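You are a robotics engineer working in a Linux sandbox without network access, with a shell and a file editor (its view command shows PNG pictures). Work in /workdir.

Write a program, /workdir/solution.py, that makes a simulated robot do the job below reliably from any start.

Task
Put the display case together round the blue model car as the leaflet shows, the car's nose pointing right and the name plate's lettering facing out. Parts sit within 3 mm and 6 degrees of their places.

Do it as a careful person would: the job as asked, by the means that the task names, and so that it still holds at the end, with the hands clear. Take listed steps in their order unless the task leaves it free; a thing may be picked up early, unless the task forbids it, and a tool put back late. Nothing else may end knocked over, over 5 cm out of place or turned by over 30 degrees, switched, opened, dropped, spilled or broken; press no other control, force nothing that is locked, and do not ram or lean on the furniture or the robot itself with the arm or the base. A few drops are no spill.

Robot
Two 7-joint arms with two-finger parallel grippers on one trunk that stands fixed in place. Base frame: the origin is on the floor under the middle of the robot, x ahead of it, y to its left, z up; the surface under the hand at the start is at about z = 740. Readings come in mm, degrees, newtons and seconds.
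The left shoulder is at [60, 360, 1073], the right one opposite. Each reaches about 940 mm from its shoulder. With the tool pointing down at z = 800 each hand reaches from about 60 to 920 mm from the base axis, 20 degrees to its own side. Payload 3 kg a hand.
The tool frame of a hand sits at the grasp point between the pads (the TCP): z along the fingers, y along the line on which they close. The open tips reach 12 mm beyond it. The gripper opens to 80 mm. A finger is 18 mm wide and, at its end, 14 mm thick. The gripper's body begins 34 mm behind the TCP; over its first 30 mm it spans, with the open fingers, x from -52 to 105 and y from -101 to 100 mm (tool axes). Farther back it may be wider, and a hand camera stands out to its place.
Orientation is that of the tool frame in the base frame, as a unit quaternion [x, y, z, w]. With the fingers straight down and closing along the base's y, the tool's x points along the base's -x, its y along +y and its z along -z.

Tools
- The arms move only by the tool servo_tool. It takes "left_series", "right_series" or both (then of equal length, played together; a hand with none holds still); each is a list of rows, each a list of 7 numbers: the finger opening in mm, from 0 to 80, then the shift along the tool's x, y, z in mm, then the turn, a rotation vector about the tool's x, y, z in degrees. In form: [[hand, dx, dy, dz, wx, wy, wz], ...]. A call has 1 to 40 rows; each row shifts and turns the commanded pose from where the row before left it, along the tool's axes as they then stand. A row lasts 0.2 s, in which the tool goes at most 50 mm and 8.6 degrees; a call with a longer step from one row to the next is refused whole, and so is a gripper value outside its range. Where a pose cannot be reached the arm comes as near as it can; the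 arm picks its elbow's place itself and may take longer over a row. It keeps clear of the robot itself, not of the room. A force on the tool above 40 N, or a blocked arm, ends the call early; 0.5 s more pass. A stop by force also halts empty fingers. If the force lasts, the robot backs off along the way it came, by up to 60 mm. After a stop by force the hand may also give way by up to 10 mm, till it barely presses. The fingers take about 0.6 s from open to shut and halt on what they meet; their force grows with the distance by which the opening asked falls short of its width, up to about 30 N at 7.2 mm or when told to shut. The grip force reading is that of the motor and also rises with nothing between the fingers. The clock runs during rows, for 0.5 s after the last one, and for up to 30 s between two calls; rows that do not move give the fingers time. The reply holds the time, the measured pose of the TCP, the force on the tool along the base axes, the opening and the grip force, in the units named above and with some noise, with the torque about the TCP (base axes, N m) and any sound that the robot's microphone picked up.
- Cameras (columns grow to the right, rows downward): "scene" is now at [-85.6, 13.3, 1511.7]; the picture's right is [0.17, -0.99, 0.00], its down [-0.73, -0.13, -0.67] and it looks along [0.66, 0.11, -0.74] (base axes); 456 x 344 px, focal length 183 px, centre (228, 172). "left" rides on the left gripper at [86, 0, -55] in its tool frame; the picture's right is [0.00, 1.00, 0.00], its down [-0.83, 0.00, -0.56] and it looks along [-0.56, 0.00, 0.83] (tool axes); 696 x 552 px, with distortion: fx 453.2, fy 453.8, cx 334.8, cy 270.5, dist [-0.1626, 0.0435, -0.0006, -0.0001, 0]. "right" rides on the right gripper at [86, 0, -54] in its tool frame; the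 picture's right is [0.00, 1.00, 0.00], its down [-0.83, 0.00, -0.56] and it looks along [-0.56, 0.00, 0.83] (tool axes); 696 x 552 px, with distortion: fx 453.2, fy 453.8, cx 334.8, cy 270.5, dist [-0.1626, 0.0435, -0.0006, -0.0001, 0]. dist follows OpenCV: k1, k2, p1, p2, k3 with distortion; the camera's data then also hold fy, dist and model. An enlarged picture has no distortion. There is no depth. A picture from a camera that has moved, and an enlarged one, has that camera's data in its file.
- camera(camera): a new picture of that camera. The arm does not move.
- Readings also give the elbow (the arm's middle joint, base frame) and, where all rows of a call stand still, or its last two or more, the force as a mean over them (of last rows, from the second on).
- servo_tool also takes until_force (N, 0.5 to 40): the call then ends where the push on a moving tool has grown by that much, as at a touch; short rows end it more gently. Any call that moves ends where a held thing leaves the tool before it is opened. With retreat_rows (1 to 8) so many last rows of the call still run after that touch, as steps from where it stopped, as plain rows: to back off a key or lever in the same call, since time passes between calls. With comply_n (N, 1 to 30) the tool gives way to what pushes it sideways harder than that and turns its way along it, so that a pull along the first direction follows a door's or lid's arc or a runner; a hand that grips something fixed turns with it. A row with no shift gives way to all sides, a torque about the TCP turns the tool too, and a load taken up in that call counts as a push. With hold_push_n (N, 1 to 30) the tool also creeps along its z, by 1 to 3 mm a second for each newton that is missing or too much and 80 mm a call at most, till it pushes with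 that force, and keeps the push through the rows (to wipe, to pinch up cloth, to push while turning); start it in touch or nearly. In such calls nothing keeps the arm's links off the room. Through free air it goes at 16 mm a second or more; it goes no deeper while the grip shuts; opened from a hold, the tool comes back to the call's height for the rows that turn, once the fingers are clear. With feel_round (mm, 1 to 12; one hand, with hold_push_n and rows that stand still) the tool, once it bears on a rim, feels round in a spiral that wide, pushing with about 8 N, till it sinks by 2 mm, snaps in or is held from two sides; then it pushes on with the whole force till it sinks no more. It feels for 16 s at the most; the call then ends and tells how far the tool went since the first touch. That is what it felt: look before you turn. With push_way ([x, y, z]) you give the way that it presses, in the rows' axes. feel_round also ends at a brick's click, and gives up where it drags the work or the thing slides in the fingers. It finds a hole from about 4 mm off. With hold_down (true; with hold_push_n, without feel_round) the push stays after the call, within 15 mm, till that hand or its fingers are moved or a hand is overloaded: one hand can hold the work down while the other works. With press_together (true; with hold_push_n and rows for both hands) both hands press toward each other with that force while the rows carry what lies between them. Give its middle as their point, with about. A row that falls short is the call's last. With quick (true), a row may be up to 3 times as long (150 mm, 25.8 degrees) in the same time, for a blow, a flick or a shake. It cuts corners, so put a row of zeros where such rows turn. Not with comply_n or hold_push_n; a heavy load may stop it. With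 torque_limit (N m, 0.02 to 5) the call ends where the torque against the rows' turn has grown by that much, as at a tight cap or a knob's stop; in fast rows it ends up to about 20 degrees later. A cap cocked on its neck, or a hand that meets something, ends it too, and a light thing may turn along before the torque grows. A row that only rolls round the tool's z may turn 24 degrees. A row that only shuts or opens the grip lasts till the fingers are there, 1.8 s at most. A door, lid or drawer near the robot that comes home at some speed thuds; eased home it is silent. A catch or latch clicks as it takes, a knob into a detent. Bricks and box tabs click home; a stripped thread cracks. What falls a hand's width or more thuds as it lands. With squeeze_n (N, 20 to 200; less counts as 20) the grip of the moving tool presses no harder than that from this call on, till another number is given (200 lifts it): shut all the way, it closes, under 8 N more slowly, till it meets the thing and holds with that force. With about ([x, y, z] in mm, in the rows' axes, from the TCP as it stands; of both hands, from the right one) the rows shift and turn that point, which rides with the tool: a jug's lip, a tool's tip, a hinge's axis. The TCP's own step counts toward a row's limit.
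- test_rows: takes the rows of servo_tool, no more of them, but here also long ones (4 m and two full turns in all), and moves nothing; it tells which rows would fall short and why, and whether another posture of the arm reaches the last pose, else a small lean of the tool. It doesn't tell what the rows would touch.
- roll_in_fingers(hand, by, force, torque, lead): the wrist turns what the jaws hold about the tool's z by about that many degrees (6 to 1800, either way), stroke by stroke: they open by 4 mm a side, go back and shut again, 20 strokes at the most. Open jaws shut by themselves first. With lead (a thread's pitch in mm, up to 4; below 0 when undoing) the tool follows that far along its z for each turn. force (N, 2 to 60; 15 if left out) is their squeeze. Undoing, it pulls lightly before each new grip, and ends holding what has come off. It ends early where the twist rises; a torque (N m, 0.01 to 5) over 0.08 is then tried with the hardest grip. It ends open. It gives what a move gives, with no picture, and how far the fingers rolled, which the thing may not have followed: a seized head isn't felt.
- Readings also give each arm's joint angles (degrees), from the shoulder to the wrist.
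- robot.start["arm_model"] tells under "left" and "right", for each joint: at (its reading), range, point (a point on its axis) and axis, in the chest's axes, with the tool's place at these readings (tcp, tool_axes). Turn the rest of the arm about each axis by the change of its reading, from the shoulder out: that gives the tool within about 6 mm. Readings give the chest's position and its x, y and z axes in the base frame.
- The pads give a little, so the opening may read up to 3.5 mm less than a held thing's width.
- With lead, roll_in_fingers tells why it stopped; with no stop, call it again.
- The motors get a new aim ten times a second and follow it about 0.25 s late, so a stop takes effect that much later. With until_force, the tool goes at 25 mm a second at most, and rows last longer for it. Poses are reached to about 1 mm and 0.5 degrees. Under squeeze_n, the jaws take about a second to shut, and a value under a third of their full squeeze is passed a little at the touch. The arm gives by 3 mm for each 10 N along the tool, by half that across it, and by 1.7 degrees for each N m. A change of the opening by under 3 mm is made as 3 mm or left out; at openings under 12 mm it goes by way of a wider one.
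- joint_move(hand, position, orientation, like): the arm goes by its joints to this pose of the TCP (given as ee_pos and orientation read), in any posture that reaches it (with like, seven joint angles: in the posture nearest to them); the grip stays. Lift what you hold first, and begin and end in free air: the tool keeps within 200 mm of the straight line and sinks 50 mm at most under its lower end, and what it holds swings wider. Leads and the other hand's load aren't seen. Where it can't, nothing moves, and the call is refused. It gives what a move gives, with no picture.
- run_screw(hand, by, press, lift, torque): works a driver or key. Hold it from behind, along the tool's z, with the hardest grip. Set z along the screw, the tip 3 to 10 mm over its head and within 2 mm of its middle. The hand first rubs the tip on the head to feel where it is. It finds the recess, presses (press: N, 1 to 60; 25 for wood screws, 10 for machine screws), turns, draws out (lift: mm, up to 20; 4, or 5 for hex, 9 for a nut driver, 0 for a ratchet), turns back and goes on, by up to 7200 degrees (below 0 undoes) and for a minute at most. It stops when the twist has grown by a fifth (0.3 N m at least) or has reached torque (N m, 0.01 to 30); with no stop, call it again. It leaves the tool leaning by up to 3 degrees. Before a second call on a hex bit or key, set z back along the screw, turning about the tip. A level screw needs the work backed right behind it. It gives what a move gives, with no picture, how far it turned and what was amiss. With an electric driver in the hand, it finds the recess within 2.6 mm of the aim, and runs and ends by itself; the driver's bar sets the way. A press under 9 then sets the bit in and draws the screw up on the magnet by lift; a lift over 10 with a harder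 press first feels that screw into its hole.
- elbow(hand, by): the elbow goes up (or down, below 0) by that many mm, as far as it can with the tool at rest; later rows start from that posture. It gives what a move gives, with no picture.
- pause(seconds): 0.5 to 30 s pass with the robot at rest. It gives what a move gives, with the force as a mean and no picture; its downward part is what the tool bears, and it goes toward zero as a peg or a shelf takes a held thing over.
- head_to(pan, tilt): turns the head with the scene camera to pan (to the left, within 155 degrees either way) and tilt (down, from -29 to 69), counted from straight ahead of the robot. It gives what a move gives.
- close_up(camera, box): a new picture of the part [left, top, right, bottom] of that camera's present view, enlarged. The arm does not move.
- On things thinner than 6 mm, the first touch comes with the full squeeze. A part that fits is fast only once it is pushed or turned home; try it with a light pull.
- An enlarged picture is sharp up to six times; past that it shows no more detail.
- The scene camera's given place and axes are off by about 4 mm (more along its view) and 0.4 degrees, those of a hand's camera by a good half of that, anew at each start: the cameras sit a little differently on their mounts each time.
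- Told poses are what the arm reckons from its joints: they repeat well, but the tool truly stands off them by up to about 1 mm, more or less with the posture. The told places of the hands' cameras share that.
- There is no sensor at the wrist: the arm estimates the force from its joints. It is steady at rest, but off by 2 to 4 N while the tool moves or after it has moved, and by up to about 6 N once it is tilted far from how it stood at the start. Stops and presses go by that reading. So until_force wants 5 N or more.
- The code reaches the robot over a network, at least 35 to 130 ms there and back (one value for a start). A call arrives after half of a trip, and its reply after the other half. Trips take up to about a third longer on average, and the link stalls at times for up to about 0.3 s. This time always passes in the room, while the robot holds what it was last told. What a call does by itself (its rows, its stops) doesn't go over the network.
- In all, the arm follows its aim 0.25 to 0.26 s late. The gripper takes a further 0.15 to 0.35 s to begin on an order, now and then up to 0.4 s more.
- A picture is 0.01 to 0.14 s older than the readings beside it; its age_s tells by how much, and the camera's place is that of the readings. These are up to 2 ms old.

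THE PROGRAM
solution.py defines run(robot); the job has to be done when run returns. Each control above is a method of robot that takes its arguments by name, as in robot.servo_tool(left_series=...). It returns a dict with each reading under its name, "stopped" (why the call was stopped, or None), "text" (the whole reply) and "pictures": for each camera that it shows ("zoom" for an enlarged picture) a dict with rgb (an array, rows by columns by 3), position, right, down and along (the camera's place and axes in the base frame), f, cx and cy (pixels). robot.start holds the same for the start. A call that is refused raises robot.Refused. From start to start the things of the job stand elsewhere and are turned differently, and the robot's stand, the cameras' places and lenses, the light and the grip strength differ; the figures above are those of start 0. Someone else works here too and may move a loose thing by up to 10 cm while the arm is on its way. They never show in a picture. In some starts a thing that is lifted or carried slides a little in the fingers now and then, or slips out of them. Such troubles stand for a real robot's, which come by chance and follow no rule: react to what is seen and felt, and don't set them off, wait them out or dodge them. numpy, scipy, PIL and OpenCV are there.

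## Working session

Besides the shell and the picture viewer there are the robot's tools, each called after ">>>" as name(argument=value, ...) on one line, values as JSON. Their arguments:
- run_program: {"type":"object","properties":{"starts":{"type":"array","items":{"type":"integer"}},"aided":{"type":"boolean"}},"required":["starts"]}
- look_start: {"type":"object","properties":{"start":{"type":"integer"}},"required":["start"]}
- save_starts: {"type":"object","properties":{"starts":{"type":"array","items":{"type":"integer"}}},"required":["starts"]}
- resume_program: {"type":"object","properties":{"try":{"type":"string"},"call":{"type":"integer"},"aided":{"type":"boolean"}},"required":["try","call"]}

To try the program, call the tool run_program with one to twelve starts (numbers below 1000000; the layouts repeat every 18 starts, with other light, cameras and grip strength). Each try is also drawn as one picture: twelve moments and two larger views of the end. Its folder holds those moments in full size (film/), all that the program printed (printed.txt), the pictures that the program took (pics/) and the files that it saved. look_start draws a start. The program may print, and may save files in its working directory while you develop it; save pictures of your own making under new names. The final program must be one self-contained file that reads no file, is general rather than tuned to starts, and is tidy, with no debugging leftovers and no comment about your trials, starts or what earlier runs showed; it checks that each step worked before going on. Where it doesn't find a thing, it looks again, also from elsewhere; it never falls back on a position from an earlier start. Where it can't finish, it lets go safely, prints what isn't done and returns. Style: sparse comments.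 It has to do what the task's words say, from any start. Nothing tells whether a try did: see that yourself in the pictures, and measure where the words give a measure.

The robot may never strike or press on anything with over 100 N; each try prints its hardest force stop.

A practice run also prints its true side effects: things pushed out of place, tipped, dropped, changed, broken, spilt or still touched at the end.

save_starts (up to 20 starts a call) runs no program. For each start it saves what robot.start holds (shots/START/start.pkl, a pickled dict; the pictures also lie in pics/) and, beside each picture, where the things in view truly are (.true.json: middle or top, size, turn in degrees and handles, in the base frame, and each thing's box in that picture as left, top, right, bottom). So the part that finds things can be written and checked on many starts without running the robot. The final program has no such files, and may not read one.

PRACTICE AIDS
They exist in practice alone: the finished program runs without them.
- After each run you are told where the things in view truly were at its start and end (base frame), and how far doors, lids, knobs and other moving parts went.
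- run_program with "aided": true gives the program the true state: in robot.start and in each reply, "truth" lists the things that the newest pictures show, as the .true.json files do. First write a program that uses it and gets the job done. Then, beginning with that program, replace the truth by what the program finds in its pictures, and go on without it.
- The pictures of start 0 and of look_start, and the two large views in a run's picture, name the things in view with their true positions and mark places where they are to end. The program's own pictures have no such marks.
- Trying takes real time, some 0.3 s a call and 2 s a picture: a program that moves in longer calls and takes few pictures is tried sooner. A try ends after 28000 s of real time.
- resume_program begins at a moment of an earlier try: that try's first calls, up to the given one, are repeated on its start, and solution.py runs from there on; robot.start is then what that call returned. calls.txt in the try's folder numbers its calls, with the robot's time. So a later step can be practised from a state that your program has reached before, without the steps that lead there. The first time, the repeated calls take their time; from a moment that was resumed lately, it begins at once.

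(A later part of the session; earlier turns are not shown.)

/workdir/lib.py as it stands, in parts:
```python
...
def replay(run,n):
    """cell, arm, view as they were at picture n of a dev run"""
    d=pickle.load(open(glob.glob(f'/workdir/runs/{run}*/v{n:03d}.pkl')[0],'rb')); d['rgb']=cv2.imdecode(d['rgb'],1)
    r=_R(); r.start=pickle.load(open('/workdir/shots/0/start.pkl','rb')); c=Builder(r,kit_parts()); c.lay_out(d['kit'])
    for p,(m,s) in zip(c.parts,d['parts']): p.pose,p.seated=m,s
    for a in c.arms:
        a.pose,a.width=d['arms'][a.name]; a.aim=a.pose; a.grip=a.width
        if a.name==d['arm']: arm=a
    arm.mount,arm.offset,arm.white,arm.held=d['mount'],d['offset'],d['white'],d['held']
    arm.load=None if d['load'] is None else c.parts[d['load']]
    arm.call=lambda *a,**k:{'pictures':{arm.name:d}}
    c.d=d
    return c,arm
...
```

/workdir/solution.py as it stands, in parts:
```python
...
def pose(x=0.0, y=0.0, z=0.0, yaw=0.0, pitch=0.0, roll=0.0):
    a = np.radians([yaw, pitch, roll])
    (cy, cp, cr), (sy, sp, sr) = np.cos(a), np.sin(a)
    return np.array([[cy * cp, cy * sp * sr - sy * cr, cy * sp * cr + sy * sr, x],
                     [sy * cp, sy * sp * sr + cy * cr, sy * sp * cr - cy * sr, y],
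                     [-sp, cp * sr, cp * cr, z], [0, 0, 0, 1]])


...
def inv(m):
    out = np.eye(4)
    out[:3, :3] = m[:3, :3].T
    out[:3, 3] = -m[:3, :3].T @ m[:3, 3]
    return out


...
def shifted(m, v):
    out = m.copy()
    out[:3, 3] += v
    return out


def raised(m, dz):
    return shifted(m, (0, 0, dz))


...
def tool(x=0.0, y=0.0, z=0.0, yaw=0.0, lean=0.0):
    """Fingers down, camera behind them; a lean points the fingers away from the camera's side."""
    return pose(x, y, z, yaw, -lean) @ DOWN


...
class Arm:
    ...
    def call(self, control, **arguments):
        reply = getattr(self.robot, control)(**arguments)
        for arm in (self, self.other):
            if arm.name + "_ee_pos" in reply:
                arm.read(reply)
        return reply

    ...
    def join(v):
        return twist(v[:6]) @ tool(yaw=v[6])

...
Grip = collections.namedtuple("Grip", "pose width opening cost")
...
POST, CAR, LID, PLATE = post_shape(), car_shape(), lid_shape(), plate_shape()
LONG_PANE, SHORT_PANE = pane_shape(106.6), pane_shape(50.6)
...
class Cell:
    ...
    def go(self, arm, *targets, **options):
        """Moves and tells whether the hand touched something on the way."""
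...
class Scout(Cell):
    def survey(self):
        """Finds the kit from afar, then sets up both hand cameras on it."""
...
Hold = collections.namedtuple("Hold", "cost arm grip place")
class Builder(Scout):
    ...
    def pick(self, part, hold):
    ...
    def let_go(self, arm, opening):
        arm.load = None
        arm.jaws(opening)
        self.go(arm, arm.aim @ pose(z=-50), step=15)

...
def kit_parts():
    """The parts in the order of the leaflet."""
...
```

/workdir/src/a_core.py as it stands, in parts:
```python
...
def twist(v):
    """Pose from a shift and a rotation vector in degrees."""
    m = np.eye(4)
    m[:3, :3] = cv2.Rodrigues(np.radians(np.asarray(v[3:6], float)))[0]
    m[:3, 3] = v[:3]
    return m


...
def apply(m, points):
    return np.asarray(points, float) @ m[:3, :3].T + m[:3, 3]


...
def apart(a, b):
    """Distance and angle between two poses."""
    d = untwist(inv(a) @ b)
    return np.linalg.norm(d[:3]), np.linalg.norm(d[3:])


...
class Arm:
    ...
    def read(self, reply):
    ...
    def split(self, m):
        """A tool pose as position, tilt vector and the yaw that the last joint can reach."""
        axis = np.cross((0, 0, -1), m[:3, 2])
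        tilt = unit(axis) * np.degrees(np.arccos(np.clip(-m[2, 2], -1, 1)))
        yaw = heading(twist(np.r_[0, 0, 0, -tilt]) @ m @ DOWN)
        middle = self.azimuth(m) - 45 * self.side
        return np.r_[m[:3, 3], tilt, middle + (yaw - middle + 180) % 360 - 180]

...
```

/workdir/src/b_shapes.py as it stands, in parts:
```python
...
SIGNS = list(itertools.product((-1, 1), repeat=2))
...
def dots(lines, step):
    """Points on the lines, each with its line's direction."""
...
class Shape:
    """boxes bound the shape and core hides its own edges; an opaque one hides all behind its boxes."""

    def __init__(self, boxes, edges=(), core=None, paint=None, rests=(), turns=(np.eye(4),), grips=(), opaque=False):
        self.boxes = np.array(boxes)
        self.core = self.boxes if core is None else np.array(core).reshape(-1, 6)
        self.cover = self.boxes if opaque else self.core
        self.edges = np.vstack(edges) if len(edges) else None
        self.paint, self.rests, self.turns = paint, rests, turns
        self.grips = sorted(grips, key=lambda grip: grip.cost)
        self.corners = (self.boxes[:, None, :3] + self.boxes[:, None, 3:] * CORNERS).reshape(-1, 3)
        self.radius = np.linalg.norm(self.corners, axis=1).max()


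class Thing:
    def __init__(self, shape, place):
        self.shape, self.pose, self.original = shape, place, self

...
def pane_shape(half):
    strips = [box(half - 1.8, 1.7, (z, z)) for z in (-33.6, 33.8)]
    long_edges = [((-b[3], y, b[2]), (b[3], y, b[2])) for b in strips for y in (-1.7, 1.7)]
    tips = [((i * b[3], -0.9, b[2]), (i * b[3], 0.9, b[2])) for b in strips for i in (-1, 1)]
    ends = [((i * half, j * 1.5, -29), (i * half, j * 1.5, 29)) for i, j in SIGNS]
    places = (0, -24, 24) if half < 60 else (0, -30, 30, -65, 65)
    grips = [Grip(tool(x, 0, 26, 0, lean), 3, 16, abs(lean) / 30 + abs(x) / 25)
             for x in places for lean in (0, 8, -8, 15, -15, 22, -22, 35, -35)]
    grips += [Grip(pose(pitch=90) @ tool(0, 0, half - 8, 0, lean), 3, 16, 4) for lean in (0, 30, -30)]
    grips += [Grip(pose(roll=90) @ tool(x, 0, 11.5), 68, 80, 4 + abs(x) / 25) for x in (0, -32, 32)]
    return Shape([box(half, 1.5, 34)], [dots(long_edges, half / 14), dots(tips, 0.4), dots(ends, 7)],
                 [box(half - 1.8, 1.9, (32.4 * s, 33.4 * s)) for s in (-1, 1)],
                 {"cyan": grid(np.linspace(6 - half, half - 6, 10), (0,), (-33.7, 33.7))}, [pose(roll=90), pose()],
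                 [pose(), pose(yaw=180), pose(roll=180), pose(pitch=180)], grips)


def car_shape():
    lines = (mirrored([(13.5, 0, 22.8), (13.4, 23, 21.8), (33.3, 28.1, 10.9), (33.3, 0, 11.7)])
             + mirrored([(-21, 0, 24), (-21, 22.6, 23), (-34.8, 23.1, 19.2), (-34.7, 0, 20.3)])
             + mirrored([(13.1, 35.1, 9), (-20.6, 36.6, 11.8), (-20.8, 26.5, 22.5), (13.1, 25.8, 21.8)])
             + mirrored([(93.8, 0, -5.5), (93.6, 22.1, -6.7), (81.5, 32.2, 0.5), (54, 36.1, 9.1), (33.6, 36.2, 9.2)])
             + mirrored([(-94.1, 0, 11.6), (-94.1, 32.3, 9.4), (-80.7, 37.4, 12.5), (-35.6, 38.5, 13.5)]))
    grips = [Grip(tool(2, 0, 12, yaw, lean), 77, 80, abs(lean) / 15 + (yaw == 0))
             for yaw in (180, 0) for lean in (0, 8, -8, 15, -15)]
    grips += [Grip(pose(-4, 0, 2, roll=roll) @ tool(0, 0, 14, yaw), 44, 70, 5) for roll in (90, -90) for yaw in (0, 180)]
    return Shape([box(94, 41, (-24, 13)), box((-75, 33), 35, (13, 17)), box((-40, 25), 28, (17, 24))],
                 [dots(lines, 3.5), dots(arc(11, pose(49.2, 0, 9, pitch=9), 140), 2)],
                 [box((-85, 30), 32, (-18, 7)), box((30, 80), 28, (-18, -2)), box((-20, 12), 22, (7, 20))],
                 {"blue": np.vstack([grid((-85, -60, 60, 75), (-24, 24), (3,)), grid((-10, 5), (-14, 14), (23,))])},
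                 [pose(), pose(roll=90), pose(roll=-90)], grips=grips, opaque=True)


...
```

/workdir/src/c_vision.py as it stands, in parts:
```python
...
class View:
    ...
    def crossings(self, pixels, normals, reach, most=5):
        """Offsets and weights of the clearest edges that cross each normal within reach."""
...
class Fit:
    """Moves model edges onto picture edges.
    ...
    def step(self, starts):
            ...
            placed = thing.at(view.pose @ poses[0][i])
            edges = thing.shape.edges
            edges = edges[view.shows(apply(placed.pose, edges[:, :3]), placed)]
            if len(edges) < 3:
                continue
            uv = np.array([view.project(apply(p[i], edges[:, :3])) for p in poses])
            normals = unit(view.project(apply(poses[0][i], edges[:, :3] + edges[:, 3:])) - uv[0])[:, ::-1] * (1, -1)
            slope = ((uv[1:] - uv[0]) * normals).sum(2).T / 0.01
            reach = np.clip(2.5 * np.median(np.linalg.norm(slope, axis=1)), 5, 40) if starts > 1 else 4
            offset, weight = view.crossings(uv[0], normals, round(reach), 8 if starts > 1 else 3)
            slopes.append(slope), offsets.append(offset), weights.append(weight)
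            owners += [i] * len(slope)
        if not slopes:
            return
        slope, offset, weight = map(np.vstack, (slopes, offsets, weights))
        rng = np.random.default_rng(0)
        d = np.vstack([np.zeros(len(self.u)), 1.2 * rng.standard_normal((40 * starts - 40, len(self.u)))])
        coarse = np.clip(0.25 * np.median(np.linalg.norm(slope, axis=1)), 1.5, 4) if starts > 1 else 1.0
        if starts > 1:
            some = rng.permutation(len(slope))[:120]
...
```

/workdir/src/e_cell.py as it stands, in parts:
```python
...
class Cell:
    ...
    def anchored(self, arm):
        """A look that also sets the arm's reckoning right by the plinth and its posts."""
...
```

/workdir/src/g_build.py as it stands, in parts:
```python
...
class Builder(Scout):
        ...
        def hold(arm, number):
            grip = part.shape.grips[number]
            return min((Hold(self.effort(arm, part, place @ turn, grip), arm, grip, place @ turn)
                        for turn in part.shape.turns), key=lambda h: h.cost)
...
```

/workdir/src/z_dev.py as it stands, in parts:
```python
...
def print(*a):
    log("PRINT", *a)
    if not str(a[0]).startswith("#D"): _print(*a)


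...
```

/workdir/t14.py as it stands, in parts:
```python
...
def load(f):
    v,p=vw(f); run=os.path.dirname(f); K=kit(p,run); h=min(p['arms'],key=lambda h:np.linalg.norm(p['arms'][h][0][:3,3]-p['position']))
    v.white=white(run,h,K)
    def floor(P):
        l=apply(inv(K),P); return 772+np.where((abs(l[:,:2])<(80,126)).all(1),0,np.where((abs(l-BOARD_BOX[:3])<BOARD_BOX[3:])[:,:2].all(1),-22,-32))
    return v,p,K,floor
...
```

View /workdir/tmp/m.png

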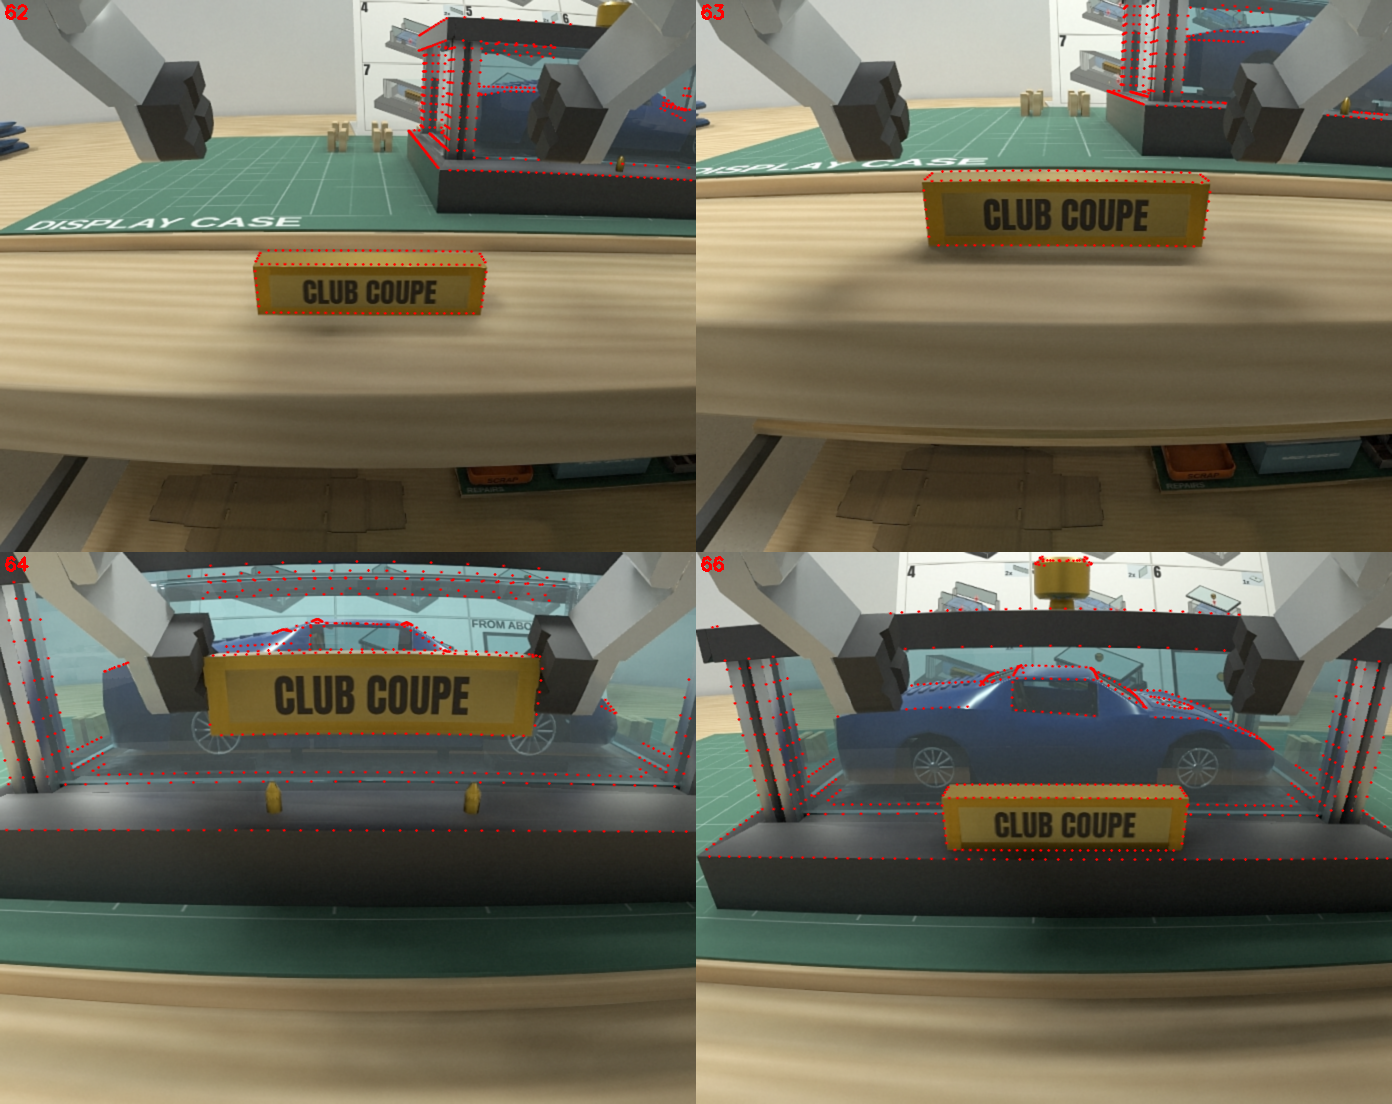

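```bash
cd /workdir && cat src/[a-y]_*.py > solution.py && cat >> solution.py <<'E'

np.set_printoptions(precision=1, suppress=True, linewidth=250)
def log(*a): pass
def keep(*a): pass
def out(*a): open("log.txt","a").write(" ".join(map(str,a))+"\n")
def run(robot):
    c=Builder(robot,kit_parts()); c.survey()
    for p in c.parts:
        if p.shape in (POST, LONG_PANE, SHORT_PANE): p.pose = c.kit @ p.home
    R=c.arms[1]; p=c.parts[6]; home=p.pose.copy()
    def tru(tag):
        r=R.call("camera",camera="scene")
        T=[t for t in r["truth"] if "long" in t["name"]]
        if not T: out(tag,"unseen"); return None
        t=min(T,key=lambda t:np.linalg.norm(np.array(t["centre"])-p.pose[:3,3]))
        d=np.array(t["centre"])-p.pose[:3,3]
        return d,t["tilt"]
    try:
      for cyc in range(8):
        x=(-35,0)[cyc%2]
        g=Grip(tool(x,0,22),3,16,0); p.pose=home
        c.pick(p,Hold(0,R,g,home)); res=[tru("lift")]
        for m in (raised(R.aim,120),shifted(raised(R.aim,120),(-80,0,0)),shifted(raised(R.aim,120),(0,250,0)),raised(R.aim,120)):
            c.go(R,m); res.append(tru("carry"))
        out(cyc,x,R.width,*res)
        d,tilt=res[-1]
        if tilt>3: return
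        c.go(R,shifted(raised(home,30)@inv(R.held),(0,0,-d[2])))
        c.go(R,shifted(raised(home,-5)@inv(R.held),(0,0,-d[2])),step=4,until_force=8); c.let_go(R,16)
    except Trouble as e: out("trouble",e,res,R.pose[:3,3],tru("x"))
E
```

```text
(no output)
```

>>> run_program(starts=[7,4,9], aided=true)

```text
start 7: the program ran to its end; ended at 218 s after 170 calls; force stops 0; side effects: none; picture: runs/022_start7/film.png
truly, at the start (base frame, mm): slotted corner post middle [615.0, 205.0, 793.0], turned -90.0 degrees; slotted corner post middle [615.0, 155.0, 793.0], turned -90.0 degrees; slotted corner post middle [615.0, 105.0, 793.0], turned -90.0 degrees; slotted corner post middle [615.0, 55.0, 793.0], turned -90.0 degrees; blue model car middle [471.0, -256.0, 769.0], turned 47.0 degrees; long clear pane middle [490.0, -60.0, 784.0], turned 0.0 degrees; long clear pane middle [490.0, -100.0, 784.0], turned 0.0 degrees; short clear pane middle [602.0, 300.0, 784.0], turned 0.0 degrees; short clear pane middle [602.0, 260.0, 784.0], turned 0.0 degrees; clear case lid middle [486.0, 481.0, 765.0], turned 144.0 degrees; name plate middle [440.0, 283.0, 759.0], turned 0.0 degrees; case plinth middle [457.0, 115.0, 765.0], turned -90.0 degrees; display case project board middle [510.0, 105.0, 754.0], turned -90.0 degrees; display case leaflet middle [826.0, 168.0, 873.0], turned -101.0 degrees
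truly, at the end (base frame, mm): slotted corner post middle [615.0, 205.0, 793.0], turned -90.0 degrees; slotted corner post middle [615.0, 155.0, 793.0], turned -90.0 degrees; slotted corner post middle [615.0, 105.0, 793.0], turned -90.0 degrees; slotted corner post middle [615.0, 55.0, 793.0], turned -90.0 degrees; blue model car middle [471.0, -256.0, 769.0], turned 47.0 degrees; long clear pane middle [490.0, -60.0, 784.0], turned 0.0 degrees; long clear pane middle [491.0, -100.0, 784.0], turned 0.0 degrees; short clear pane middle [602.0, 300.0, 784.0], turned 0.0 degrees; short clear pane middle [602.0, 260.0, 784.0], turned 0.0 degrees; clear case lid middle [486.0, 482.0, 765.0], turned 144.0 degrees; name plate middle [440.0, 283.0, 759.0], turned 0.0 degrees; display case project board middle [510.0, 105.0, 754.0], turned -90.0 degrees; case plinth middle [457.0, 115.0, 765.0], turned -90.0 degrees; folded blue t-shirt middle [610.0, 803.0, 771.0], turned -89.0 degrees; folded blue t-shirt middle [613.0, 807.0, 750.0], turned -91.0 degrees; display case leaflet middle [826.0, 168.0, 873.0], turned -101.0 degrees

start 4: the program ran to its end; ended at 203 s after 166 calls; force stops 0; side effects: none; picture: runs/022_start4/film.png
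truly, at the start (base frame, mm): slotted corner post middle [765.0, 55.0, 793.0], turned -90.0 degrees; slotted corner post middle [765.0, 5.0, 793.0], turned -90.0 degrees; slotted corner post middle [765.0, -45.0, 793.0], turned -90.0 degrees; slotted corner post middle [765.0, -95.0, 793.0], turned -90.0 degrees; blue model car middle [648.0, -385.0, 769.0], turned -86.0 degrees; long clear pane middle [640.0, -210.0, 784.0], turned 0.0 degrees; long clear pane middle [640.0, -250.0, 784.0], turned 0.0 degrees; short clear pane middle [752.0, 150.0, 784.0], turned 0.0 degrees; short clear pane middle [752.0, 110.0, 784.0], turned 0.0 degrees; clear case lid middle [572.0, 316.0, 764.0], turned 165.0 degrees; name plate middle [553.0, 143.0, 759.0], turned -19.0 degrees; case plinth middle [607.0, -35.0, 765.0], turned -90.0 degrees; display case project board middle [660.0, -45.0, 754.0], turned -90.0 degrees
truly, at the end (base frame, mm): slotted corner post middle [765.0, 55.0, 793.0], turned -90.0 degrees; slotted corner post middle [765.0, 5.0, 793.0], turned -90.0 degrees; slotted corner post middle [765.0, -45.0, 793.0], turned -90.0 degrees; slotted corner post middle [765.0, -95.0, 793.0], turned -90.0 degrees; blue model car middle [648.0, -385.0, 769.0], turned -87.0 degrees; long clear pane middle [640.0, -210.0, 784.0], turned 0.0 degrees; long clear pane middle [639.0, -250.0, 784.0], turned 0.0 degrees; short clear pane middle [752.0, 150.0, 784.0], turned 0.0 degrees; short clear pane middle [752.0, 110.0, 784.0], turned 0.0 degrees; clear case lid middle [572.0, 316.0, 764.0], turned 165.0 degrees; name plate middle [553.0, 143.0, 759.0], turned -19.0 degrees; display case project board middle [660.0, -45.0, 754.0], turned -90.0 degrees; case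 plinth middle [607.0, -35.0, 765.0], turned -90.0 degrees; display case leaflet middle [981.0, -83.0, 873.0], turned -93.0 degrees

start 9: the program ran to its end; ended at 215 s after 166 calls; force stops 1, the hardest at 40 N; side effects: none; picture: runs/022_start9/film.png
truly, at the start (base frame, mm): slotted corner post middle [615.0, 105.0, 793.0], turned -90.0 degrees; slotted corner post middle [615.0, 55.0, 793.0], turned -90.0 degrees; slotted corner post middle [615.0, 5.0, 793.0], turned -90.0 degrees; slotted corner post middle [615.0, -45.0, 793.0], turned -90.0 degrees; blue model car middle [462.0, -364.0, 769.0], turned 114.0 degrees; long clear pane middle [490.0, -160.0, 784.0], turned 0.0 degrees; long clear pane middle [490.0, -200.0, 784.0], turned 0.0 degrees; short clear pane middle [602.0, 200.0, 784.0], turned 0.0 degrees; short clear pane middle [602.0, 160.0, 784.0], turned 0.0 degrees; clear case lid middle [460.0, 349.0, 764.0], turned 5.0 degrees; name plate middle [393.0, 193.0, 759.0], turned -142.0 degrees; display case leaflet middle [816.0, 142.0, 873.0], turned -83.0 degrees; case plinth middle [457.0, 15.0, 765.0], turned -90.0 degrees; display case project board middle [510.0, 5.0, 754.0], turned -90.0 degrees
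truly, at the end (base frame, mm): slotted corner post middle [615.0, 105.0, 793.0], turned -90.0 degrees; slotted corner post middle [615.0, 55.0, 793.0], turned -90.0 degrees; slotted corner post middle [615.0, 5.0, 793.0], turned -90.0 degrees; slotted corner post middle [615.0, -45.0, 793.0], turned -90.0 degrees; blue model car middle [462.0, -364.0, 769.0], turned 114.0 degrees; long clear pane middle [490.0, -160.0, 784.0], turned 0.0 degrees; long clear pane middle [489.0, -200.0, 784.0], turned 0.0 degrees; short clear pane middle [602.0, 200.0, 784.0], turned 0.0 degrees; short clear pane middle [602.0, 160.0, 784.0], turned 0.0 degrees; clear case lid middle [460.0, 350.0, 764.0], turned 5.0 degrees; name plate middle [393.0, 193.0, 759.0], turned -142.0 degrees; display case project board middle [510.0, 5.0, 754.0], turned -90.0 degrees; case plinth middle [457.0, 15.0, 765.0], turned -90.0 degrees; folded blue t-shirt middle [610.0, 703.0, 771.0], turned -89.0 degrees; folded blue t-shirt middle [613.0, 707.0, 750.0], turned -91.0 degrees
```

```bash
cd /workdir && for d in runs/022*; do echo $d; sed 's/array//g; s/  */ /g' $d/log.txt | cut -c1-200; done
```

```text
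runs/022_start4
0 -35 3.0 (([-0.5, -0.5, 0.1]), 0) (([-0.7, -0.7, -0.6]), 0) (([-0.5, -0.6, 0. ]), 0) (([-0.9, -0.8, 0.9]), 0) (([-0.7, -0.8, -0.2]), 0)
1 0 3.0 (([-2. , -0.4, 1.1]), 0) (([-2.3, -0.9, 0.2]), 0) (([-2. , -0.4, 0.4]), 0) (([-1.5, 0.1, 1.3]), 0) (([-2.1, -0.3, 0.4]), 0)
2 -35 3.0 (([-0.2, 0.1, 0.2]), 0) (([-0.7, 0.1, 0.2]), 0) (([-0.2, -0.3, 0.2]), 0) (([-0.5, -0.9, -0. ]), 0) (([ 0.1, -0.2, -0.2]), 0)
3 0 3.0 (([-2.3, -0.8, 1. ]), 0) (([-1.6, -0.4, 1. ]), 0) (([-1.6, -0.5, 1. ]), 0) (([-1.7, -0.7, 1.6]), 0) (([-1.6, -0.5, 0.7]), 0)
4 -35 3.0 (([-0.3, -1. , -0.2]), 0) (([-0.2, -0.3, -0.3]), 0) (([-0.7, -0.7, -0.2]), 0) (([-0.9, -0.7, -0. ]), 0) (([-0.8, -1.2, -0.3]), 0)
5 0 3.0 (([-1.3, -0.4, 0.3]), 0) (([-1.6, -1. , 0.1]), 0) (([-1.3, -0.8, 0.5]), 0) (([-1.8, -0.5, 0.1]), 0) (([-1.8, -1.1, -0.3]), 0)
6 -35 3.0 (([-1.1, -0.3, -0.3]), 0) (([-0.9, -0.2, -0.4]), 0) (([-1. , -0.2, -0.6]), 0) (([-1.3, -0.7, -1.1]), 0) (([-0.8, -0.8, -1.2]), 0)
7 0 3.0 (([-1.7, -0.5, 0.9]), 0) (([-2.2, 0.2, 0.4]), 0) (([-1.9, -0.2, 1.1]), 0) (([-1.2, 0.2, 0.7]), 0) (([-1.7, -1.1, 0.3]), 0)
runs/022_start7
0 -35 3.0 (([-0.9, -0.9, -0.5]), 0) (([-0.7, -1.5, 0.1]), 0) (([-1.2, -1.2, -0.4]), 0) (([-1.4, -1.5, 0.4]), 0) (([-1.4, -1.2, 0.1]), 0)
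1 0 3.0 (([-1.8, -1.2, -0.7]), 0) (([-1.5, -1.4, 0.5]), 0) (([-1.7, -1.2, 0.1]), 0) (([-2.5, -2. , 0.4]), 0) (([-1.7, -1.1, 0.1]), 0)
2 -35 3.0 (([ 0.2, -0.9, -1. ]), 0) (([ 0.1, -1.7, -0.8]), 0) (([-0.2, -0.6, -0.3]), 0) (([-0.1, -1.3, -1.8]), 0) (([-0.2, -0.7, -1.3]), 0)
3 0 3.0 (([-0.8, -1.6, -0.1]), 0) (([-0.2, -0.7, 0. ]), 0) (([-0.3, -1.2, 0.1]), 0) (([-0.7, -2. , -0.8]), 0) (([-0.9, -0.6, -0.2]), 0)
4 -35 3.0 (([-1. , -0.4, -0.2]), 0) (([-0. , -1.5, -0.3]), 0) (([-0.9, -0.9, 0.1]), 0) (([-0.7, -1.2, -0.4]), 0) (([-0.9, -0.4, 0.4]), 0)
5 0 3.0 (([-2. , -1.2, 1.2]), 0) (([-1.8, -0.8, 0.4]), 0) (([-2. , -1.6, 0.4]), 0) (([-2.1, -0.9, 1.1]), 0) (([-1.6, -1.3, 0.8]), 0)
6 -35 3.0 (([-0.8, -0.6, -1.1]), 0) (([-0.3, -1.1, -1.3]), 0) (([-0.1, -1.2, 0.2]), 0) (([-0.8, -1.1, -0.4]), 0) (([-0.2, -1.2, -0.3]), 0)
7 0 3.0 (([-0.1, -1.1, -0.5]), 1) (([-0.5, -0.9, -0.2]), 1) (([-0.1, -2. , -0.1]), 0) (([-0.1, -1.6, 0.6]), 0) (([ 0.2, -1.1, -0.1]), 0)
runs/022_start9
0 -35 3.0 (([-0. , 0.1, 0.6]), 0) (([ 0.5, -0.3, 0.6]), 0) (([-0.2, -0.6, 0.8]), 0) (([-0.3, -0.4, 0.9]), 0) (([-0.2, 0.5, 0.2]), 0)
1 0 3.0 (([-0.9, 0.4, 1.5]), 0) (([-0.6, -0.2, 0.7]), 0) (([-0.4, -0.7, 0.7]), 0) (([-0.3, -0.9, 1.4]), 0) (([0. , 0.1, 1.4]), 0)
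2 -35 3.0 (([0.3, 0.1, 0.6]), 0) (([0.3, 0.5, 0.1]), 0) (([ 0.4, -0.1, 0.8]), 0) (([-0.3, 0.5, 0.7]), 0) (([-0.5, -0.1, 0.5]), 0)
3 0 3.0 (([-0.8, 0.3, 1.5]), 0) (([-0.7, -0.8, 1.5]), 0) (([-0.8, -0.3, 1.6]), 0) (([-1. , -0.7, 1.8]), 0) (([-1.1, -0. , 1.1]), 0)
4 -35 3.0 (([0.3, 0.5, 1. ]), 0) (([0.3, 0.4, 1.5]), 0) (([0.2, 0.3, 1.3]), 0) (([ 0.3, -0.4, 1.3]), 0) (([ 0.7, -0.1, 1.2]), 0)
5 0 3.0 (([-0.8, 0.2, 1.6]), 0) (([-0.9, -0. , 2.1]), 0) (([-0.5, -0.7, 1. ]), 0) (([ 0.2, -1.1, 1.6]), 0) (([-0.7, 0.1, 1.5]), 0)
6 -35 3.0 (([ 0. , -0.2, 0.7]), 0) (([0.2, 0.4, 0.7]), 0) (([0.6, 0.7, 0.6]), 0) (([0.4, 0.2, 0.4]), 0) (([0.3, 0.3, 0.9]), 0)
7 0 3.0 (([-0.9, -0.6, 1.2]), 0) (([-0.3, -0. , 1. ]), 0) (([-0.1, -0.6, 1.1]), 0) (([-0.8, -0.8, 1.8]), 0) (([-0.7, 0.1, 1.2]), 0)
```

```bash
cd /workdir && awk '{print}' runs/021_start7/calls.txt | grep -n "" | sed -n '1,2p' | cut -c1-200; grep -E " (2[56][0-9]|27[0-4])\.[0-9]" runs/021_start7/calls.txt | cut -c1-160; grep -i "stop" runs/022_start9/calls.txt | grep -vi "as much" | cut -c1-250 | head
```

```text
1:1 1.4 s joint_move
2:2 2.9 s joint_move
149 252.8 s servo_tool
150 257.0 s servo_tool
151 257.2 s camera
152 258.9 s servo_tool
153 259.0 s camera
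154 261.5 s servo_tool
155 262.8 s servo_tool
156 264.4 s servo_tool
157 269.4 s servo_tool
158 269.6 s test_rows
159 273.3 s servo_tool
160 273.4 s camera
161 273.6 s camera
```

```bash
cd /workdir && cat > solution.py <<'E'
def run(robot):
    def t(tag,r=None):
        s=robot.camera(camera="scene")
        print(tag,r and (r["time"],r["right_ee_pos"],r["right_width"],r["right_gripper_force"]),[(t["centre"],t["tilt"]) for t in s["truth"] if "long" in t["name"]][:1])
    t("start",robot.start)
    for i in range(5):
        t("up",robot.servo_tool(right_series=[[0,0,0,-10,0,0,0],[0,0,0,-20,0,0,0]]))
    for i in range(3):
        t("side",robot.servo_tool(right_series=[[0,0,20,0,0,0,6],[0,0,30,0,0,0,6]]))
E
```

```text
(no output)
```

>>> resume_program(try="runs/021_start7", call=156, aided=true)

```text
start 7: the program ran to its end; ended at 274 s after 17 calls; force stops 0; side effects: case pane is still touched; picture: runs/023_start7/film.png
truly, at the start (base frame, mm): slotted corner post middle [615.0, 205.0, 793.0], turned -90.0 degrees; slotted corner post middle [615.0, 155.0, 793.0], turned -90.0 degrees; slotted corner post middle [615.0, 105.0, 793.0], turned -90.0 degrees; slotted corner post middle [615.0, 55.0, 793.0], turned -90.0 degrees; blue model car middle [471.0, -256.0, 769.0], turned 47.0 degrees; long clear pane middle [490.0, -60.0, 784.0], turned 0.0 degrees; long clear pane middle [490.0, -100.0, 784.0], turned 0.0 degrees; short clear pane middle [602.0, 300.0, 784.0], turned 0.0 degrees; short clear pane middle [602.0, 260.0, 784.0], turned 0.0 degrees; clear case lid middle [486.0, 481.0, 765.0], turned 144.0 degrees; name plate middle [440.0, 283.0, 759.0], turned 0.0 degrees; case plinth middle [457.0, 115.0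, 765.0], turned -90.0 degrees; display case project board middle [510.0, 105.0, 754.0], turned -90.0 degrees; display case leaflet middle [826.0, 168.0, 873.0], turned -101.0 degrees
truly, at the end (base frame, mm): slotted corner post middle [521.0, 225.0, 797.0], turned 0.0 degrees; slotted corner post middle [413.0, 225.0, 797.0], turned 0.0 degrees; slotted corner post middle [413.0, 5.0, 797.0], turned -90.0 degrees; slotted corner post middle [521.0, 5.0, 797.0], turned -90.0 degrees; blue model car middle [467.0, 114.0, 796.0], turned -90.0 degrees; long clear pane middle [529.0, 82.0, 947.0], turned -36.0 degrees; long clear pane middle [490.0, -100.0, 784.0], turned 0.0 degrees; short clear pane middle [602.0, 300.0, 784.0], turned 0.0 degrees; short clear pane middle [602.0, 260.0, 784.0], turned 0.0 degrees; clear case lid middle [486.0, 481.0, 765.0], turned 144.0 degrees; name plate middle [397.0, 315.0, 759.0], turned -92.0 degrees; case plinth middle [457.0, 115.0, 765.0], turned -90.0 degrees; display case project board middle [510.0, 105.0, 754.0], turned -90.0 degrees; display case leaflet middle [826.0, 168.0, 873.0], turned -101.0 degrees; folded blue t-shirt middle [610.0, 803.0, 771.0], turned -89.0 degrees; folded blue t-shirt middle [613.0, 807.0, 750.0], turned -91.0 degrees
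start (264.4, [490.4, -60.6, 839.4], 1.8, 40.5) [([489.0, -61.0, 796.0], 1)]
up (265.6, [489.9, -60.1, 869.2], 1.8, 40.5) [([489.0, -60.0, 826.0], 1)]
up (266.8, [490.0, -60.3, 899.5], 1.8, 41.0) [([489.0, -60.0, 857.0], 1)]
up (267.9, [489.9, -60.3, 929.3], 1.8, 41.3) [([489.0, -60.0, 887.0], 1)]
up (269.1, [489.3, -60.5, 959.1], 1.8, 40.6) [([489.0, -61.0, 916.0], 1)]
up (270.2, [489.5, -60.6, 988.9], 1.8, 40.9) [([489.0, -61.0, 946.0], 0)]
side (271.4, [493.1, -10.1, 989.6], 1.8, 41.4) [([492.0, -10.0, 946.0], 1)]
side (272.6, [506.2, 38.3, 989.5], 1.8, 40.8) [([505.0, 39.0, 946.0], 1)]
side (273.7, [529.0, 81.8, 990.0], 1.8, 40.9) [([528.0, 82.0, 947.0], 0)]
```

```bash
cd /workdir && cat > solution.py <<'E'
def run(robot):
    def t(tag,r=None):
        s=robot.camera(camera="scene")
        print(tag,r and (r["time"],r["right_ee_pos"],r["right_width"],r["right_gripper_force"],r["right_ft_force"]),[(t["centre"],t["tilt"]) for t in s["truth"] if "long" in t["name"]][:1])
    t("start",robot.start)
    for i in range(12):
        t("up",robot.servo_tool(right_series=[[0,0,0,-4,0,0,0]]))
E
```

```text
(no output)
```

>>> resume_program(try="runs/021_start7", call=155, aided=true)

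```text
start 7: the program ran to its end; ended at 274 s after 25 calls; force stops 0; side effects: case pane is still touched; picture: runs/024_start7/film.png
truly, at the start (base frame, mm): slotted corner post middle [615.0, 205.0, 793.0], turned -90.0 degrees; slotted corner post middle [615.0, 155.0, 793.0], turned -90.0 degrees; slotted corner post middle [615.0, 105.0, 793.0], turned -90.0 degrees; slotted corner post middle [615.0, 55.0, 793.0], turned -90.0 degrees; blue model car middle [471.0, -256.0, 769.0], turned 47.0 degrees; long clear pane middle [490.0, -60.0, 784.0], turned 0.0 degrees; long clear pane middle [490.0, -100.0, 784.0], turned 0.0 degrees; short clear pane middle [602.0, 300.0, 784.0], turned 0.0 degrees; short clear pane middle [602.0, 260.0, 784.0], turned 0.0 degrees; clear case lid middle [486.0, 481.0, 765.0], turned 144.0 degrees; name plate middle [440.0, 283.0, 759.0], turned 0.0 degrees; case plinth middle [457.0, 115.0, 765.0], turned -90.0 degrees; display case project board middle [510.0, 105.0, 754.0], turned -90.0 degrees; display case leaflet middle [826.0, 168.0, 873.0], turned -101.0 degrees
truly, at the end (base frame, mm): slotted corner post middle [521.0, 225.0, 797.0], turned 0.0 degrees; slotted corner post middle [413.0, 225.0, 797.0], turned 0.0 degrees; slotted corner post middle [413.0, 5.0, 797.0], turned -90.0 degrees; slotted corner post middle [521.0, 5.0, 797.0], turned -90.0 degrees; blue model car middle [467.0, 114.0, 796.0], turned -90.0 degrees; long clear pane middle [489.0, -61.0, 828.0], turned 0.0 degrees; long clear pane middle [490.0, -100.0, 784.0], turned 0.0 degrees; short clear pane middle [602.0, 300.0, 784.0], turned 0.0 degrees; short clear pane middle [602.0, 260.0, 784.0], turned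 0.0 degrees; clear case lid middle [486.0, 481.0, 765.0], turned 144.0 degrees; name plate middle [397.0, 315.0, 759.0], turned -92.0 degrees; display case project board middle [510.0, 105.0, 754.0], turned -90.0 degrees; case plinth middle [457.0, 115.0, 765.0], turned -90.0 degrees; folded blue t-shirt middle [610.0, 803.0, 771.0], turned -89.0 degrees; display case leaflet middle [826.0, 168.0, 873.0], turned -101.0 degrees; folded blue t-shirt middle [613.0, 807.0, 750.0], turned -91.0 degrees
start (262.8, [490.7, -59.4, 809.5], 3.0, 41.2, [-0.5, 0.8, 0.0]) [([490.0, -60.0, 784.0], 0)]
up (263.7, [490.5, -59.9, 813.5], 3.0, 0.8, [0.3, 0.3, -0.4]) [([490.0, -60.0, 784.0], 0)]
up (264.7, [490.5, -59.7, 816.9], 2.2, 40.8, [0.8, 0.4, -1.2]) [([490.0, -60.0, 787.0], 0)]
up (265.7, [490.8, -59.4, 821.0], 2.2, 40.9, [1.0, 0.3, -0.7]) [([490.0, -60.0, 792.0], 0)]
up (266.6, [490.5, -59.8, 825.3], 2.2, 40.9, [0.3, 0.0, -1.2]) [([490.0, -60.0, 796.0], 0)]
up (267.6, [490.5, -59.8, 829.3], 2.2, 40.7, [1.3, -0.2, -0.8]) [([490.0, -60.0, 800.0], 0)]
up (268.6, [490.6, -59.9, 833.4], 2.2, 40.5, [1.4, -0.5, -0.4]) [([490.0, -60.0, 804.0], 0)]
up (269.5, [490.2, -59.9, 837.1], 2.2, 40.8, [1.1, 0.0, -0.4]) [([490.0, -60.0, 808.0], 0)]
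up (270.5, [490.6, -60.0, 841.4], 2.2, 41.0, [1.1, -0.1, -0.1]) [([490.0, -61.0, 812.0], 0)]
up (271.4, [490.4, -60.0, 845.5], 2.2, 41.4, [0.7, -0.1, -0.4]) [([490.0, -61.0, 816.0], 0)]
up (272.4, [490.4, -59.8, 849.3], 2.2, 40.8, [0.8, -0.7, -0.9]) [([489.0, -61.0, 820.0], 0)]
up (273.3, [490.4, -60.1, 853.7], 2.2, 41.1, [0.3, -0.3, -1.4]) [([490.0, -61.0, 824.0], 0)]
up (274.3, [490.4, -60.1, 857.9], 2.2, 41.0, [0.6, 0.2, -1.1]) [([489.0, -61.0, 828.0], 0)]
```

```bash
cd /workdir && cat > solution.py <<'E'
def run(robot):
    def t(tag,r=None):
        s=robot.camera(camera="scene")
        print(tag,r and (r["time"],r["right_ee_pos"][2],r["right_width"],r["right_gripper_force"]),[(t["centre"][2],t["tilt"]) for t in s["truth"] if "long" in t["name"]][:1])
    for i in range(3):
        t("still",robot.servo_tool(right_series=[[0,0,0,0,0,0,0]]))
    for i in range(6):
        t("up",robot.servo_tool(right_series=[[0,0,0,-4,0,0,0]]))
E
```

```text
(no output)
```

>>> resume_program(try="runs/021_start7", call=155, aided=true)

```text
start 7: the program ran to its end; ended at 272 s after 18 calls; force stops 0; side effects: case pane is still touched; picture: runs/025_start7/film.png
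truly, at the start (base frame, mm): slotted corner post middle [615.0, 205.0, 793.0], turned -90.0 degrees; slotted corner post middle [615.0, 155.0, 793.0], turned -90.0 degrees; slotted corner post middle [615.0, 105.0, 793.0], turned -90.0 degrees; slotted corner post middle [615.0, 55.0, 793.0], turned -90.0 degrees; blue model car middle [471.0, -256.0, 769.0], turned 47.0 degrees; long clear pane middle [490.0, -60.0, 784.0], turned 0.0 degrees; long clear pane middle [490.0, -100.0, 784.0], turned 0.0 degrees; short clear pane middle [602.0, 300.0, 784.0], turned 0.0 degrees; short clear pane middle [602.0, 260.0, 784.0], turned 0.0 degrees; clear case lid middle [486.0, 481.0, 765.0], turned 144.0 degrees; name plate middle [440.0, 283.0, 759.0], turned 0.0 degrees; case plinth middle [457.0, 115.0, 765.0], turned -90.0 degrees; display case project board middle [510.0, 105.0, 754.0], turned -90.0 degrees; display case leaflet middle [826.0, 168.0, 873.0], turned -101.0 degrees
truly, at the end (base frame, mm): slotted corner post middle [521.0, 225.0, 797.0], turned 0.0 degrees; slotted corner post middle [413.0, 225.0, 797.0], turned 0.0 degrees; slotted corner post middle [413.0, 5.0, 797.0], turned -90.0 degrees; slotted corner post middle [521.0, 5.0, 797.0], turned -90.0 degrees; blue model car middle [467.0, 114.0, 796.0], turned -90.0 degrees; long clear pane middle [490.0, -60.0, 808.0], turned 0.0 degrees; long clear pane middle [490.0, -100.0, 784.0], turned 0.0 degrees; short clear pane middle [602.0, 300.0, 784.0], turned 0.0 degrees; short clear pane middle [602.0, 260.0, 784.0], turned 0.0 degrees; clear case lid middle [486.0, 481.0, 765.0], turned 144.0 degrees; name plate middle [397.0, 315.0, 759.0], turned -92.0 degrees; display case project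 board middle [510.0, 105.0, 754.0], turned -90.0 degrees; case plinth middle [457.0, 115.0, 765.0], turned -90.0 degrees; display case leaflet middle [826.0, 168.0, 873.0], turned -101.0 degrees; folded blue t-shirt middle [610.0, 803.0, 771.0], turned -89.0 degrees; folded blue t-shirt middle [613.0, 807.0, 750.0], turned -91.0 degrees
still (263.6, 809.5, 3.0, 40.5) [(784.0, 0)]
still (264.6, 809.5, 3.0, 40.7) [(784.0, 0)]
still (265.5, 809.5, 3.0, 41.4) [(784.0, 0)]
up (266.5, 813.7, 3.0, 40.9) [(788.0, 0)]
up (267.5, 817.5, 3.0, 40.7) [(792.0, 0)]
up (268.4, 821.5, 3.0, 40.5) [(796.0, 0)]
up (269.4, 825.6, 3.0, 40.8) [(800.0, 0)]
up (270.4, 829.6, 3.0, 41.0) [(804.0, 0)]
up (271.3, 833.2, 3.0, 41.4) [(808.0, 0)]
```

```bash
cd /workdir
python3 - <<'E'
p='/workdir/src/c_vision.py'; s=open(p).read()
s=s.replace('''            reach = np.clip(2.5 * np.median(np.linalg.norm(slope, axis=1)), 5, 40) if starts > 1 else 4
            offset, weight = view.crossings(uv[0], normals, round(reach), 8 if starts > 1 else 3)
            slopes.append(slope), offsets.append(offset), weights.append(weight)
''','''            blur = np.hypot(1, thing.shape.rough * view.focal[0] / apply(poses[0][i], edges[:, :3])[:, 2:])
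            reach = np.clip(2.5 * np.median(np.linalg.norm(slope, axis=1)), 5, 40) if starts > 1 else 3 * np.median(blur) + 1
            offset, weight = view.crossings(uv[0], normals, round(reach), 8 if starts > 1 else 3)
            slopes.append(slope / blur), offsets.append(offset / blur), weights.append(weight)
''')
open(p,'w').write(s)
p='/workdir/src/b_shapes.py'; s=open(p).read()
s=s.replace('''    def __init__(self, boxes, edges=(), core=None, paint=None, rests=(), turns=(np.eye(4),), grips=(), opaque=False):
''','''    def __init__(self, boxes, edges=(), core=None, paint=None, rests=(), turns=(np.eye(4),), grips=(), opaque=False,
                 rough=0.15):
''').replace("self.paint, self.rests, self.turns = paint, rests, turns","self.paint, self.rests, self.turns, self.rough = paint, rests, turns, rough")
s=s.replace('''an opaque one hides all behind its boxes."""''','''an opaque one hides all behind its boxes.

    turns leave it looking the same, and rough is how far its edges may be off.
    """''')
s=s.replace('''    ends = [((i * half, j * 1.5, -29), (i * half, j * 1.5, 29)) for i, j in SIGNS]
''','').replace("dots(tips, 0.4), dots(ends, 7)]","dots(tips, 0.4)]")
s=s.replace("pose(roll=-90)], grips=grips, opaque=True)","pose(roll=-90)], grips=grips, opaque=True, rough=0.4)")
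open(p,'w').write(s)
E
cat > ih.py <<'E'
from lib import *
import re,lib
def cases(runs):
    for run in runs:
        for d in sorted(glob.glob(f'/workdir/runs/{run}*')):
            seen=False
            for l in open(d+'/log.txt'):
                w=l.split()
                if len(w)>2 and w[2]=='grip': seen=False
                if len(w)>2 and w[2]=='inspect' and not seen:
                    seen=True; n=int(w[1][1:]); two=len(re.search(r'\[(.*?)\]',l).group(1).split())==2
                    yield os.path.basename(d),n-two,n if two else None
def pair(run,n,m):
    c,arm=replay(run,n); c.plinth.pose=c.kit
    arm.load.pose=arm.pose@arm.held
    views=[c.anchored(arm)]
    if m:
        c2,h=replay(run,m); v=c2.anchored(h); v.blockers=[c.plinth,c.holders]+c.parts; views.append(v)
    arm.load.pose=arm.pose@arm.held
    arm.hold=min(arm.load.shape.grips,key=lambda g:sum(apart(g.pose,inv(arm.held))))
    return c,arm,views
E
cat > t20.py <<'E'
from ih import *
import lib; lib.log=lambda *a:None
res=collections.defaultdict(list)
for run,n,m in cases(['018','021']):
    c,arm,views=pair(run,n,m); part=arm.load
    def vary(x):
        place = arm.pose @ twist(x[:6]) @ arm.held
        return [inv(view.pose) @ shifted(place, x[6:] * (view is not views[0])) for view in views]
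    sway = 0.3 if arm.hold.width < 6 else 1.0
    f=Fit([(v,part) for v in views],vary,np.r_[1,.5,1.5,sway,1,sway,views[0].doubt],10)
    res[part.name].append(f"{run[-2:]}#{n}:"+"/".join("%.2f"%v for v in f.matches)+" "+",".join("%.1f"%v for v in f.x[[0,2,4]]))
for k,v in res.items(): print(k,' | '.join(v))
E
python3 t20.py
```

```text
Traceback (most recent call last):
  File "/workdir/t20.py", line 5, in <module>
    c,arm,views=pair(run,n,m); part=arm.load
                ~~~~^^^^^^^^^
  File "/workdir/ih.py", line 15, in pair
    arm.load.pose=arm.pose@arm.held
    ^^^^^^^^^^^^^
AttributeError: 'NoneType' object has no attribute 'pose' and no __dict__ for setting new attributes
```

```bash
cd /workdir && sed -i "s/cases(\['018','021'\])/cases(['019','021'])/" t20.py && python3 t20.py
```

```text
name plate t2#21:0.89 0.0,0.2,-0.1 | 14#11:0.82 -0.8,-0.3,0.2 | 14#73:0.76/0.07 -0.2,0.9,0.9 | 16#57:0.69/0.01 2.1,2.6,-0.4 | t2#11:0.90 -0.4,0.6,-0.5 | t2#64:0.89/0.08 -0.5,0.5,-0.2 | t4#11:0.85 0.2,0.1,-0.4 | t7#11:0.85 -0.4,1.2,-0.3 | t7#72:0.85/0.01 -0.4,0.1,-0.4 | t9#59:0.46/0.45 0.0,-1.5,0.3
corner post t2#25:0.76 0.2,0.7,-0.1 | t2#29:0.56 0.2,0.2,-0.2 | t2#33:0.59 -0.3,0.4,-0.4 | t2#37:0.58 -0.6,0.3,0.1 | t9#14:0.76 -0.2,-0.1,0.1 | t9#18:0.63 -0.2,-0.2,-0.5 | t9#22:0.71 -1.1,-0.3,-0.5 | t9#26:0.63 0.0,0.6,0.4 | 14#15:0.65 0.4,1.7,0.2 | 14#21:0.47/0.68 -0.7,-0.1,0.3 | 14#26:0.45/0.58 -0.1,-0.1,0.3 | 14#31:0.50/0.62 -0.4,0.1,0.5 | 16#11:0.76 -0.3,1.3,-0.2 | 16#15:0.70 -0.5,-0.2,-0.1 | 16#19:0.60 -0.3,0.1,-0.0 | 16#23:0.70 -0.2,-0.7,0.0 | t2#15:0.75 0.1,0.6,-0.0 | t2#19:0.55/0.68 -0.4,-0.3,0.1 | t2#24:0.54/0.60 -1.0,-0.2,-0.0 | t2#29:0.63/0.68 -0.1,0.2,0.1 | t4#15:0.65 -0.4,0.0,-0.6 | t4#19:0.49/0.61 -1.0,-0.1,-0.2 | t4#24:0.75 -0.4,-0.0,-0.2 | t4#28:0.55/0.47 0.0,0.2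,0.0 | t7#15:0.69 -0.4,-0.1,0.2 | t7#19:0.63 0.1,0.1,0.2 | t7#23:0.57 -0.2,0.4,-0.1 | t7#27:0.66 0.0,0.2,0.1 | t9#11:0.77 -0.6,0.1,-0.5 | t9#15:0.68 -0.7,0.0,-0.3 | t9#19:0.73 -0.9,-0.7,-0.4 | t9#23:0.68 0.2,-0.7,-0.1
car t2#44:0.82/0.75 -0.7,0.2,0.2 | t9#30:0.82/0.67 2.5,0.5,-0.2 | 14#36:0.66 0.6,-0.2,-0.2 | 14#43:0.79/0.67 0.3,-0.2,-0.3 | 16#27:0.80/0.66 1.0,0.9,-0.3 | t2#34:0.83/0.75 -0.3,0.4,-0.2 | t4#33:0.80/0.52 0.5,0.4,0.1 | t7#31:0.54 1.1,0.7,-0.8 | t7#38:0.77/0.60 0.7,-0.5,-0.4 | t9#27:0.80/0.70 2.5,-0.3,-0.2
long pane t2#49:0.82/0.74 -0.6,-0.1,-0.1 | t2#54:0.70/0.74 -0.2,-0.4,0.1 | t9#37:0.73/0.80 0.8,0.6,-0.2 | t9#42:0.71/0.74 1.0,0.4,-0.4 | 14#48:0.66/0.66 -0.9,-0.1,0.0 | 14#53:0.71/0.63 -0.0,-0.2,0.1 | 16#32:0.67/0.72 0.3,-0.7,-0.1 | 16#37:0.80/0.67 -0.0,-0.6,0.3 | t2#39:0.80/0.74 -0.4,-0.1,-0.2 | t2#44:0.55/0.64 0.3,-0.6,0.3 | t4#38:0.69/0.70 0.7,-0.6,-0.1 | t4#43:0.76/0.58 1.1,0.3,-0.2 | t7#43:0.44/0.28 0.0,-1.3,0.2 | t7#50:0.54/0.53 -0.7,-1.7,0.2 | t9#34:0.69/0.62 -0.7,0.3,-0.3 | t9#39:0.72/0.68 0.1,0.2,0.3
short pane 14#58:0.72/0.56 0.1,0.5,0.3 | 14#63:0.58/0.62 -1.2,0.4,0.0 | 16#42:0.75/0.54 0.7,1.5,0.5 | 16#47:0.74/0.64 0.2,0.8,0.5 | t2#49:0.79/0.60 0.1,0.9,-0.0 | t2#54:0.60/0.61 -0.2,-0.0,0.2 | t7#57:0.70/0.49 0.1,0.3,0.0 | t7#62:0.77/0.57 0.4,-0.3,0.2 | t9#44:0.77/0.59 0.5,0.4,0.2 | t9#49:0.78/0.65 0.6,0.6,-0.1
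lid 14#68:0.53/0.66 0.3,0.3,0.0 | 16#52:0.62/0.70 -0.7,-0.2,0.4 | t2#59:0.59/0.75 -0.3,-0.1,-0.2 | t7#67:0.57/0.68 0.0,0.8,-0.1 | t9#54:0.63/0.57 -0.6,0.3,-0.0
```

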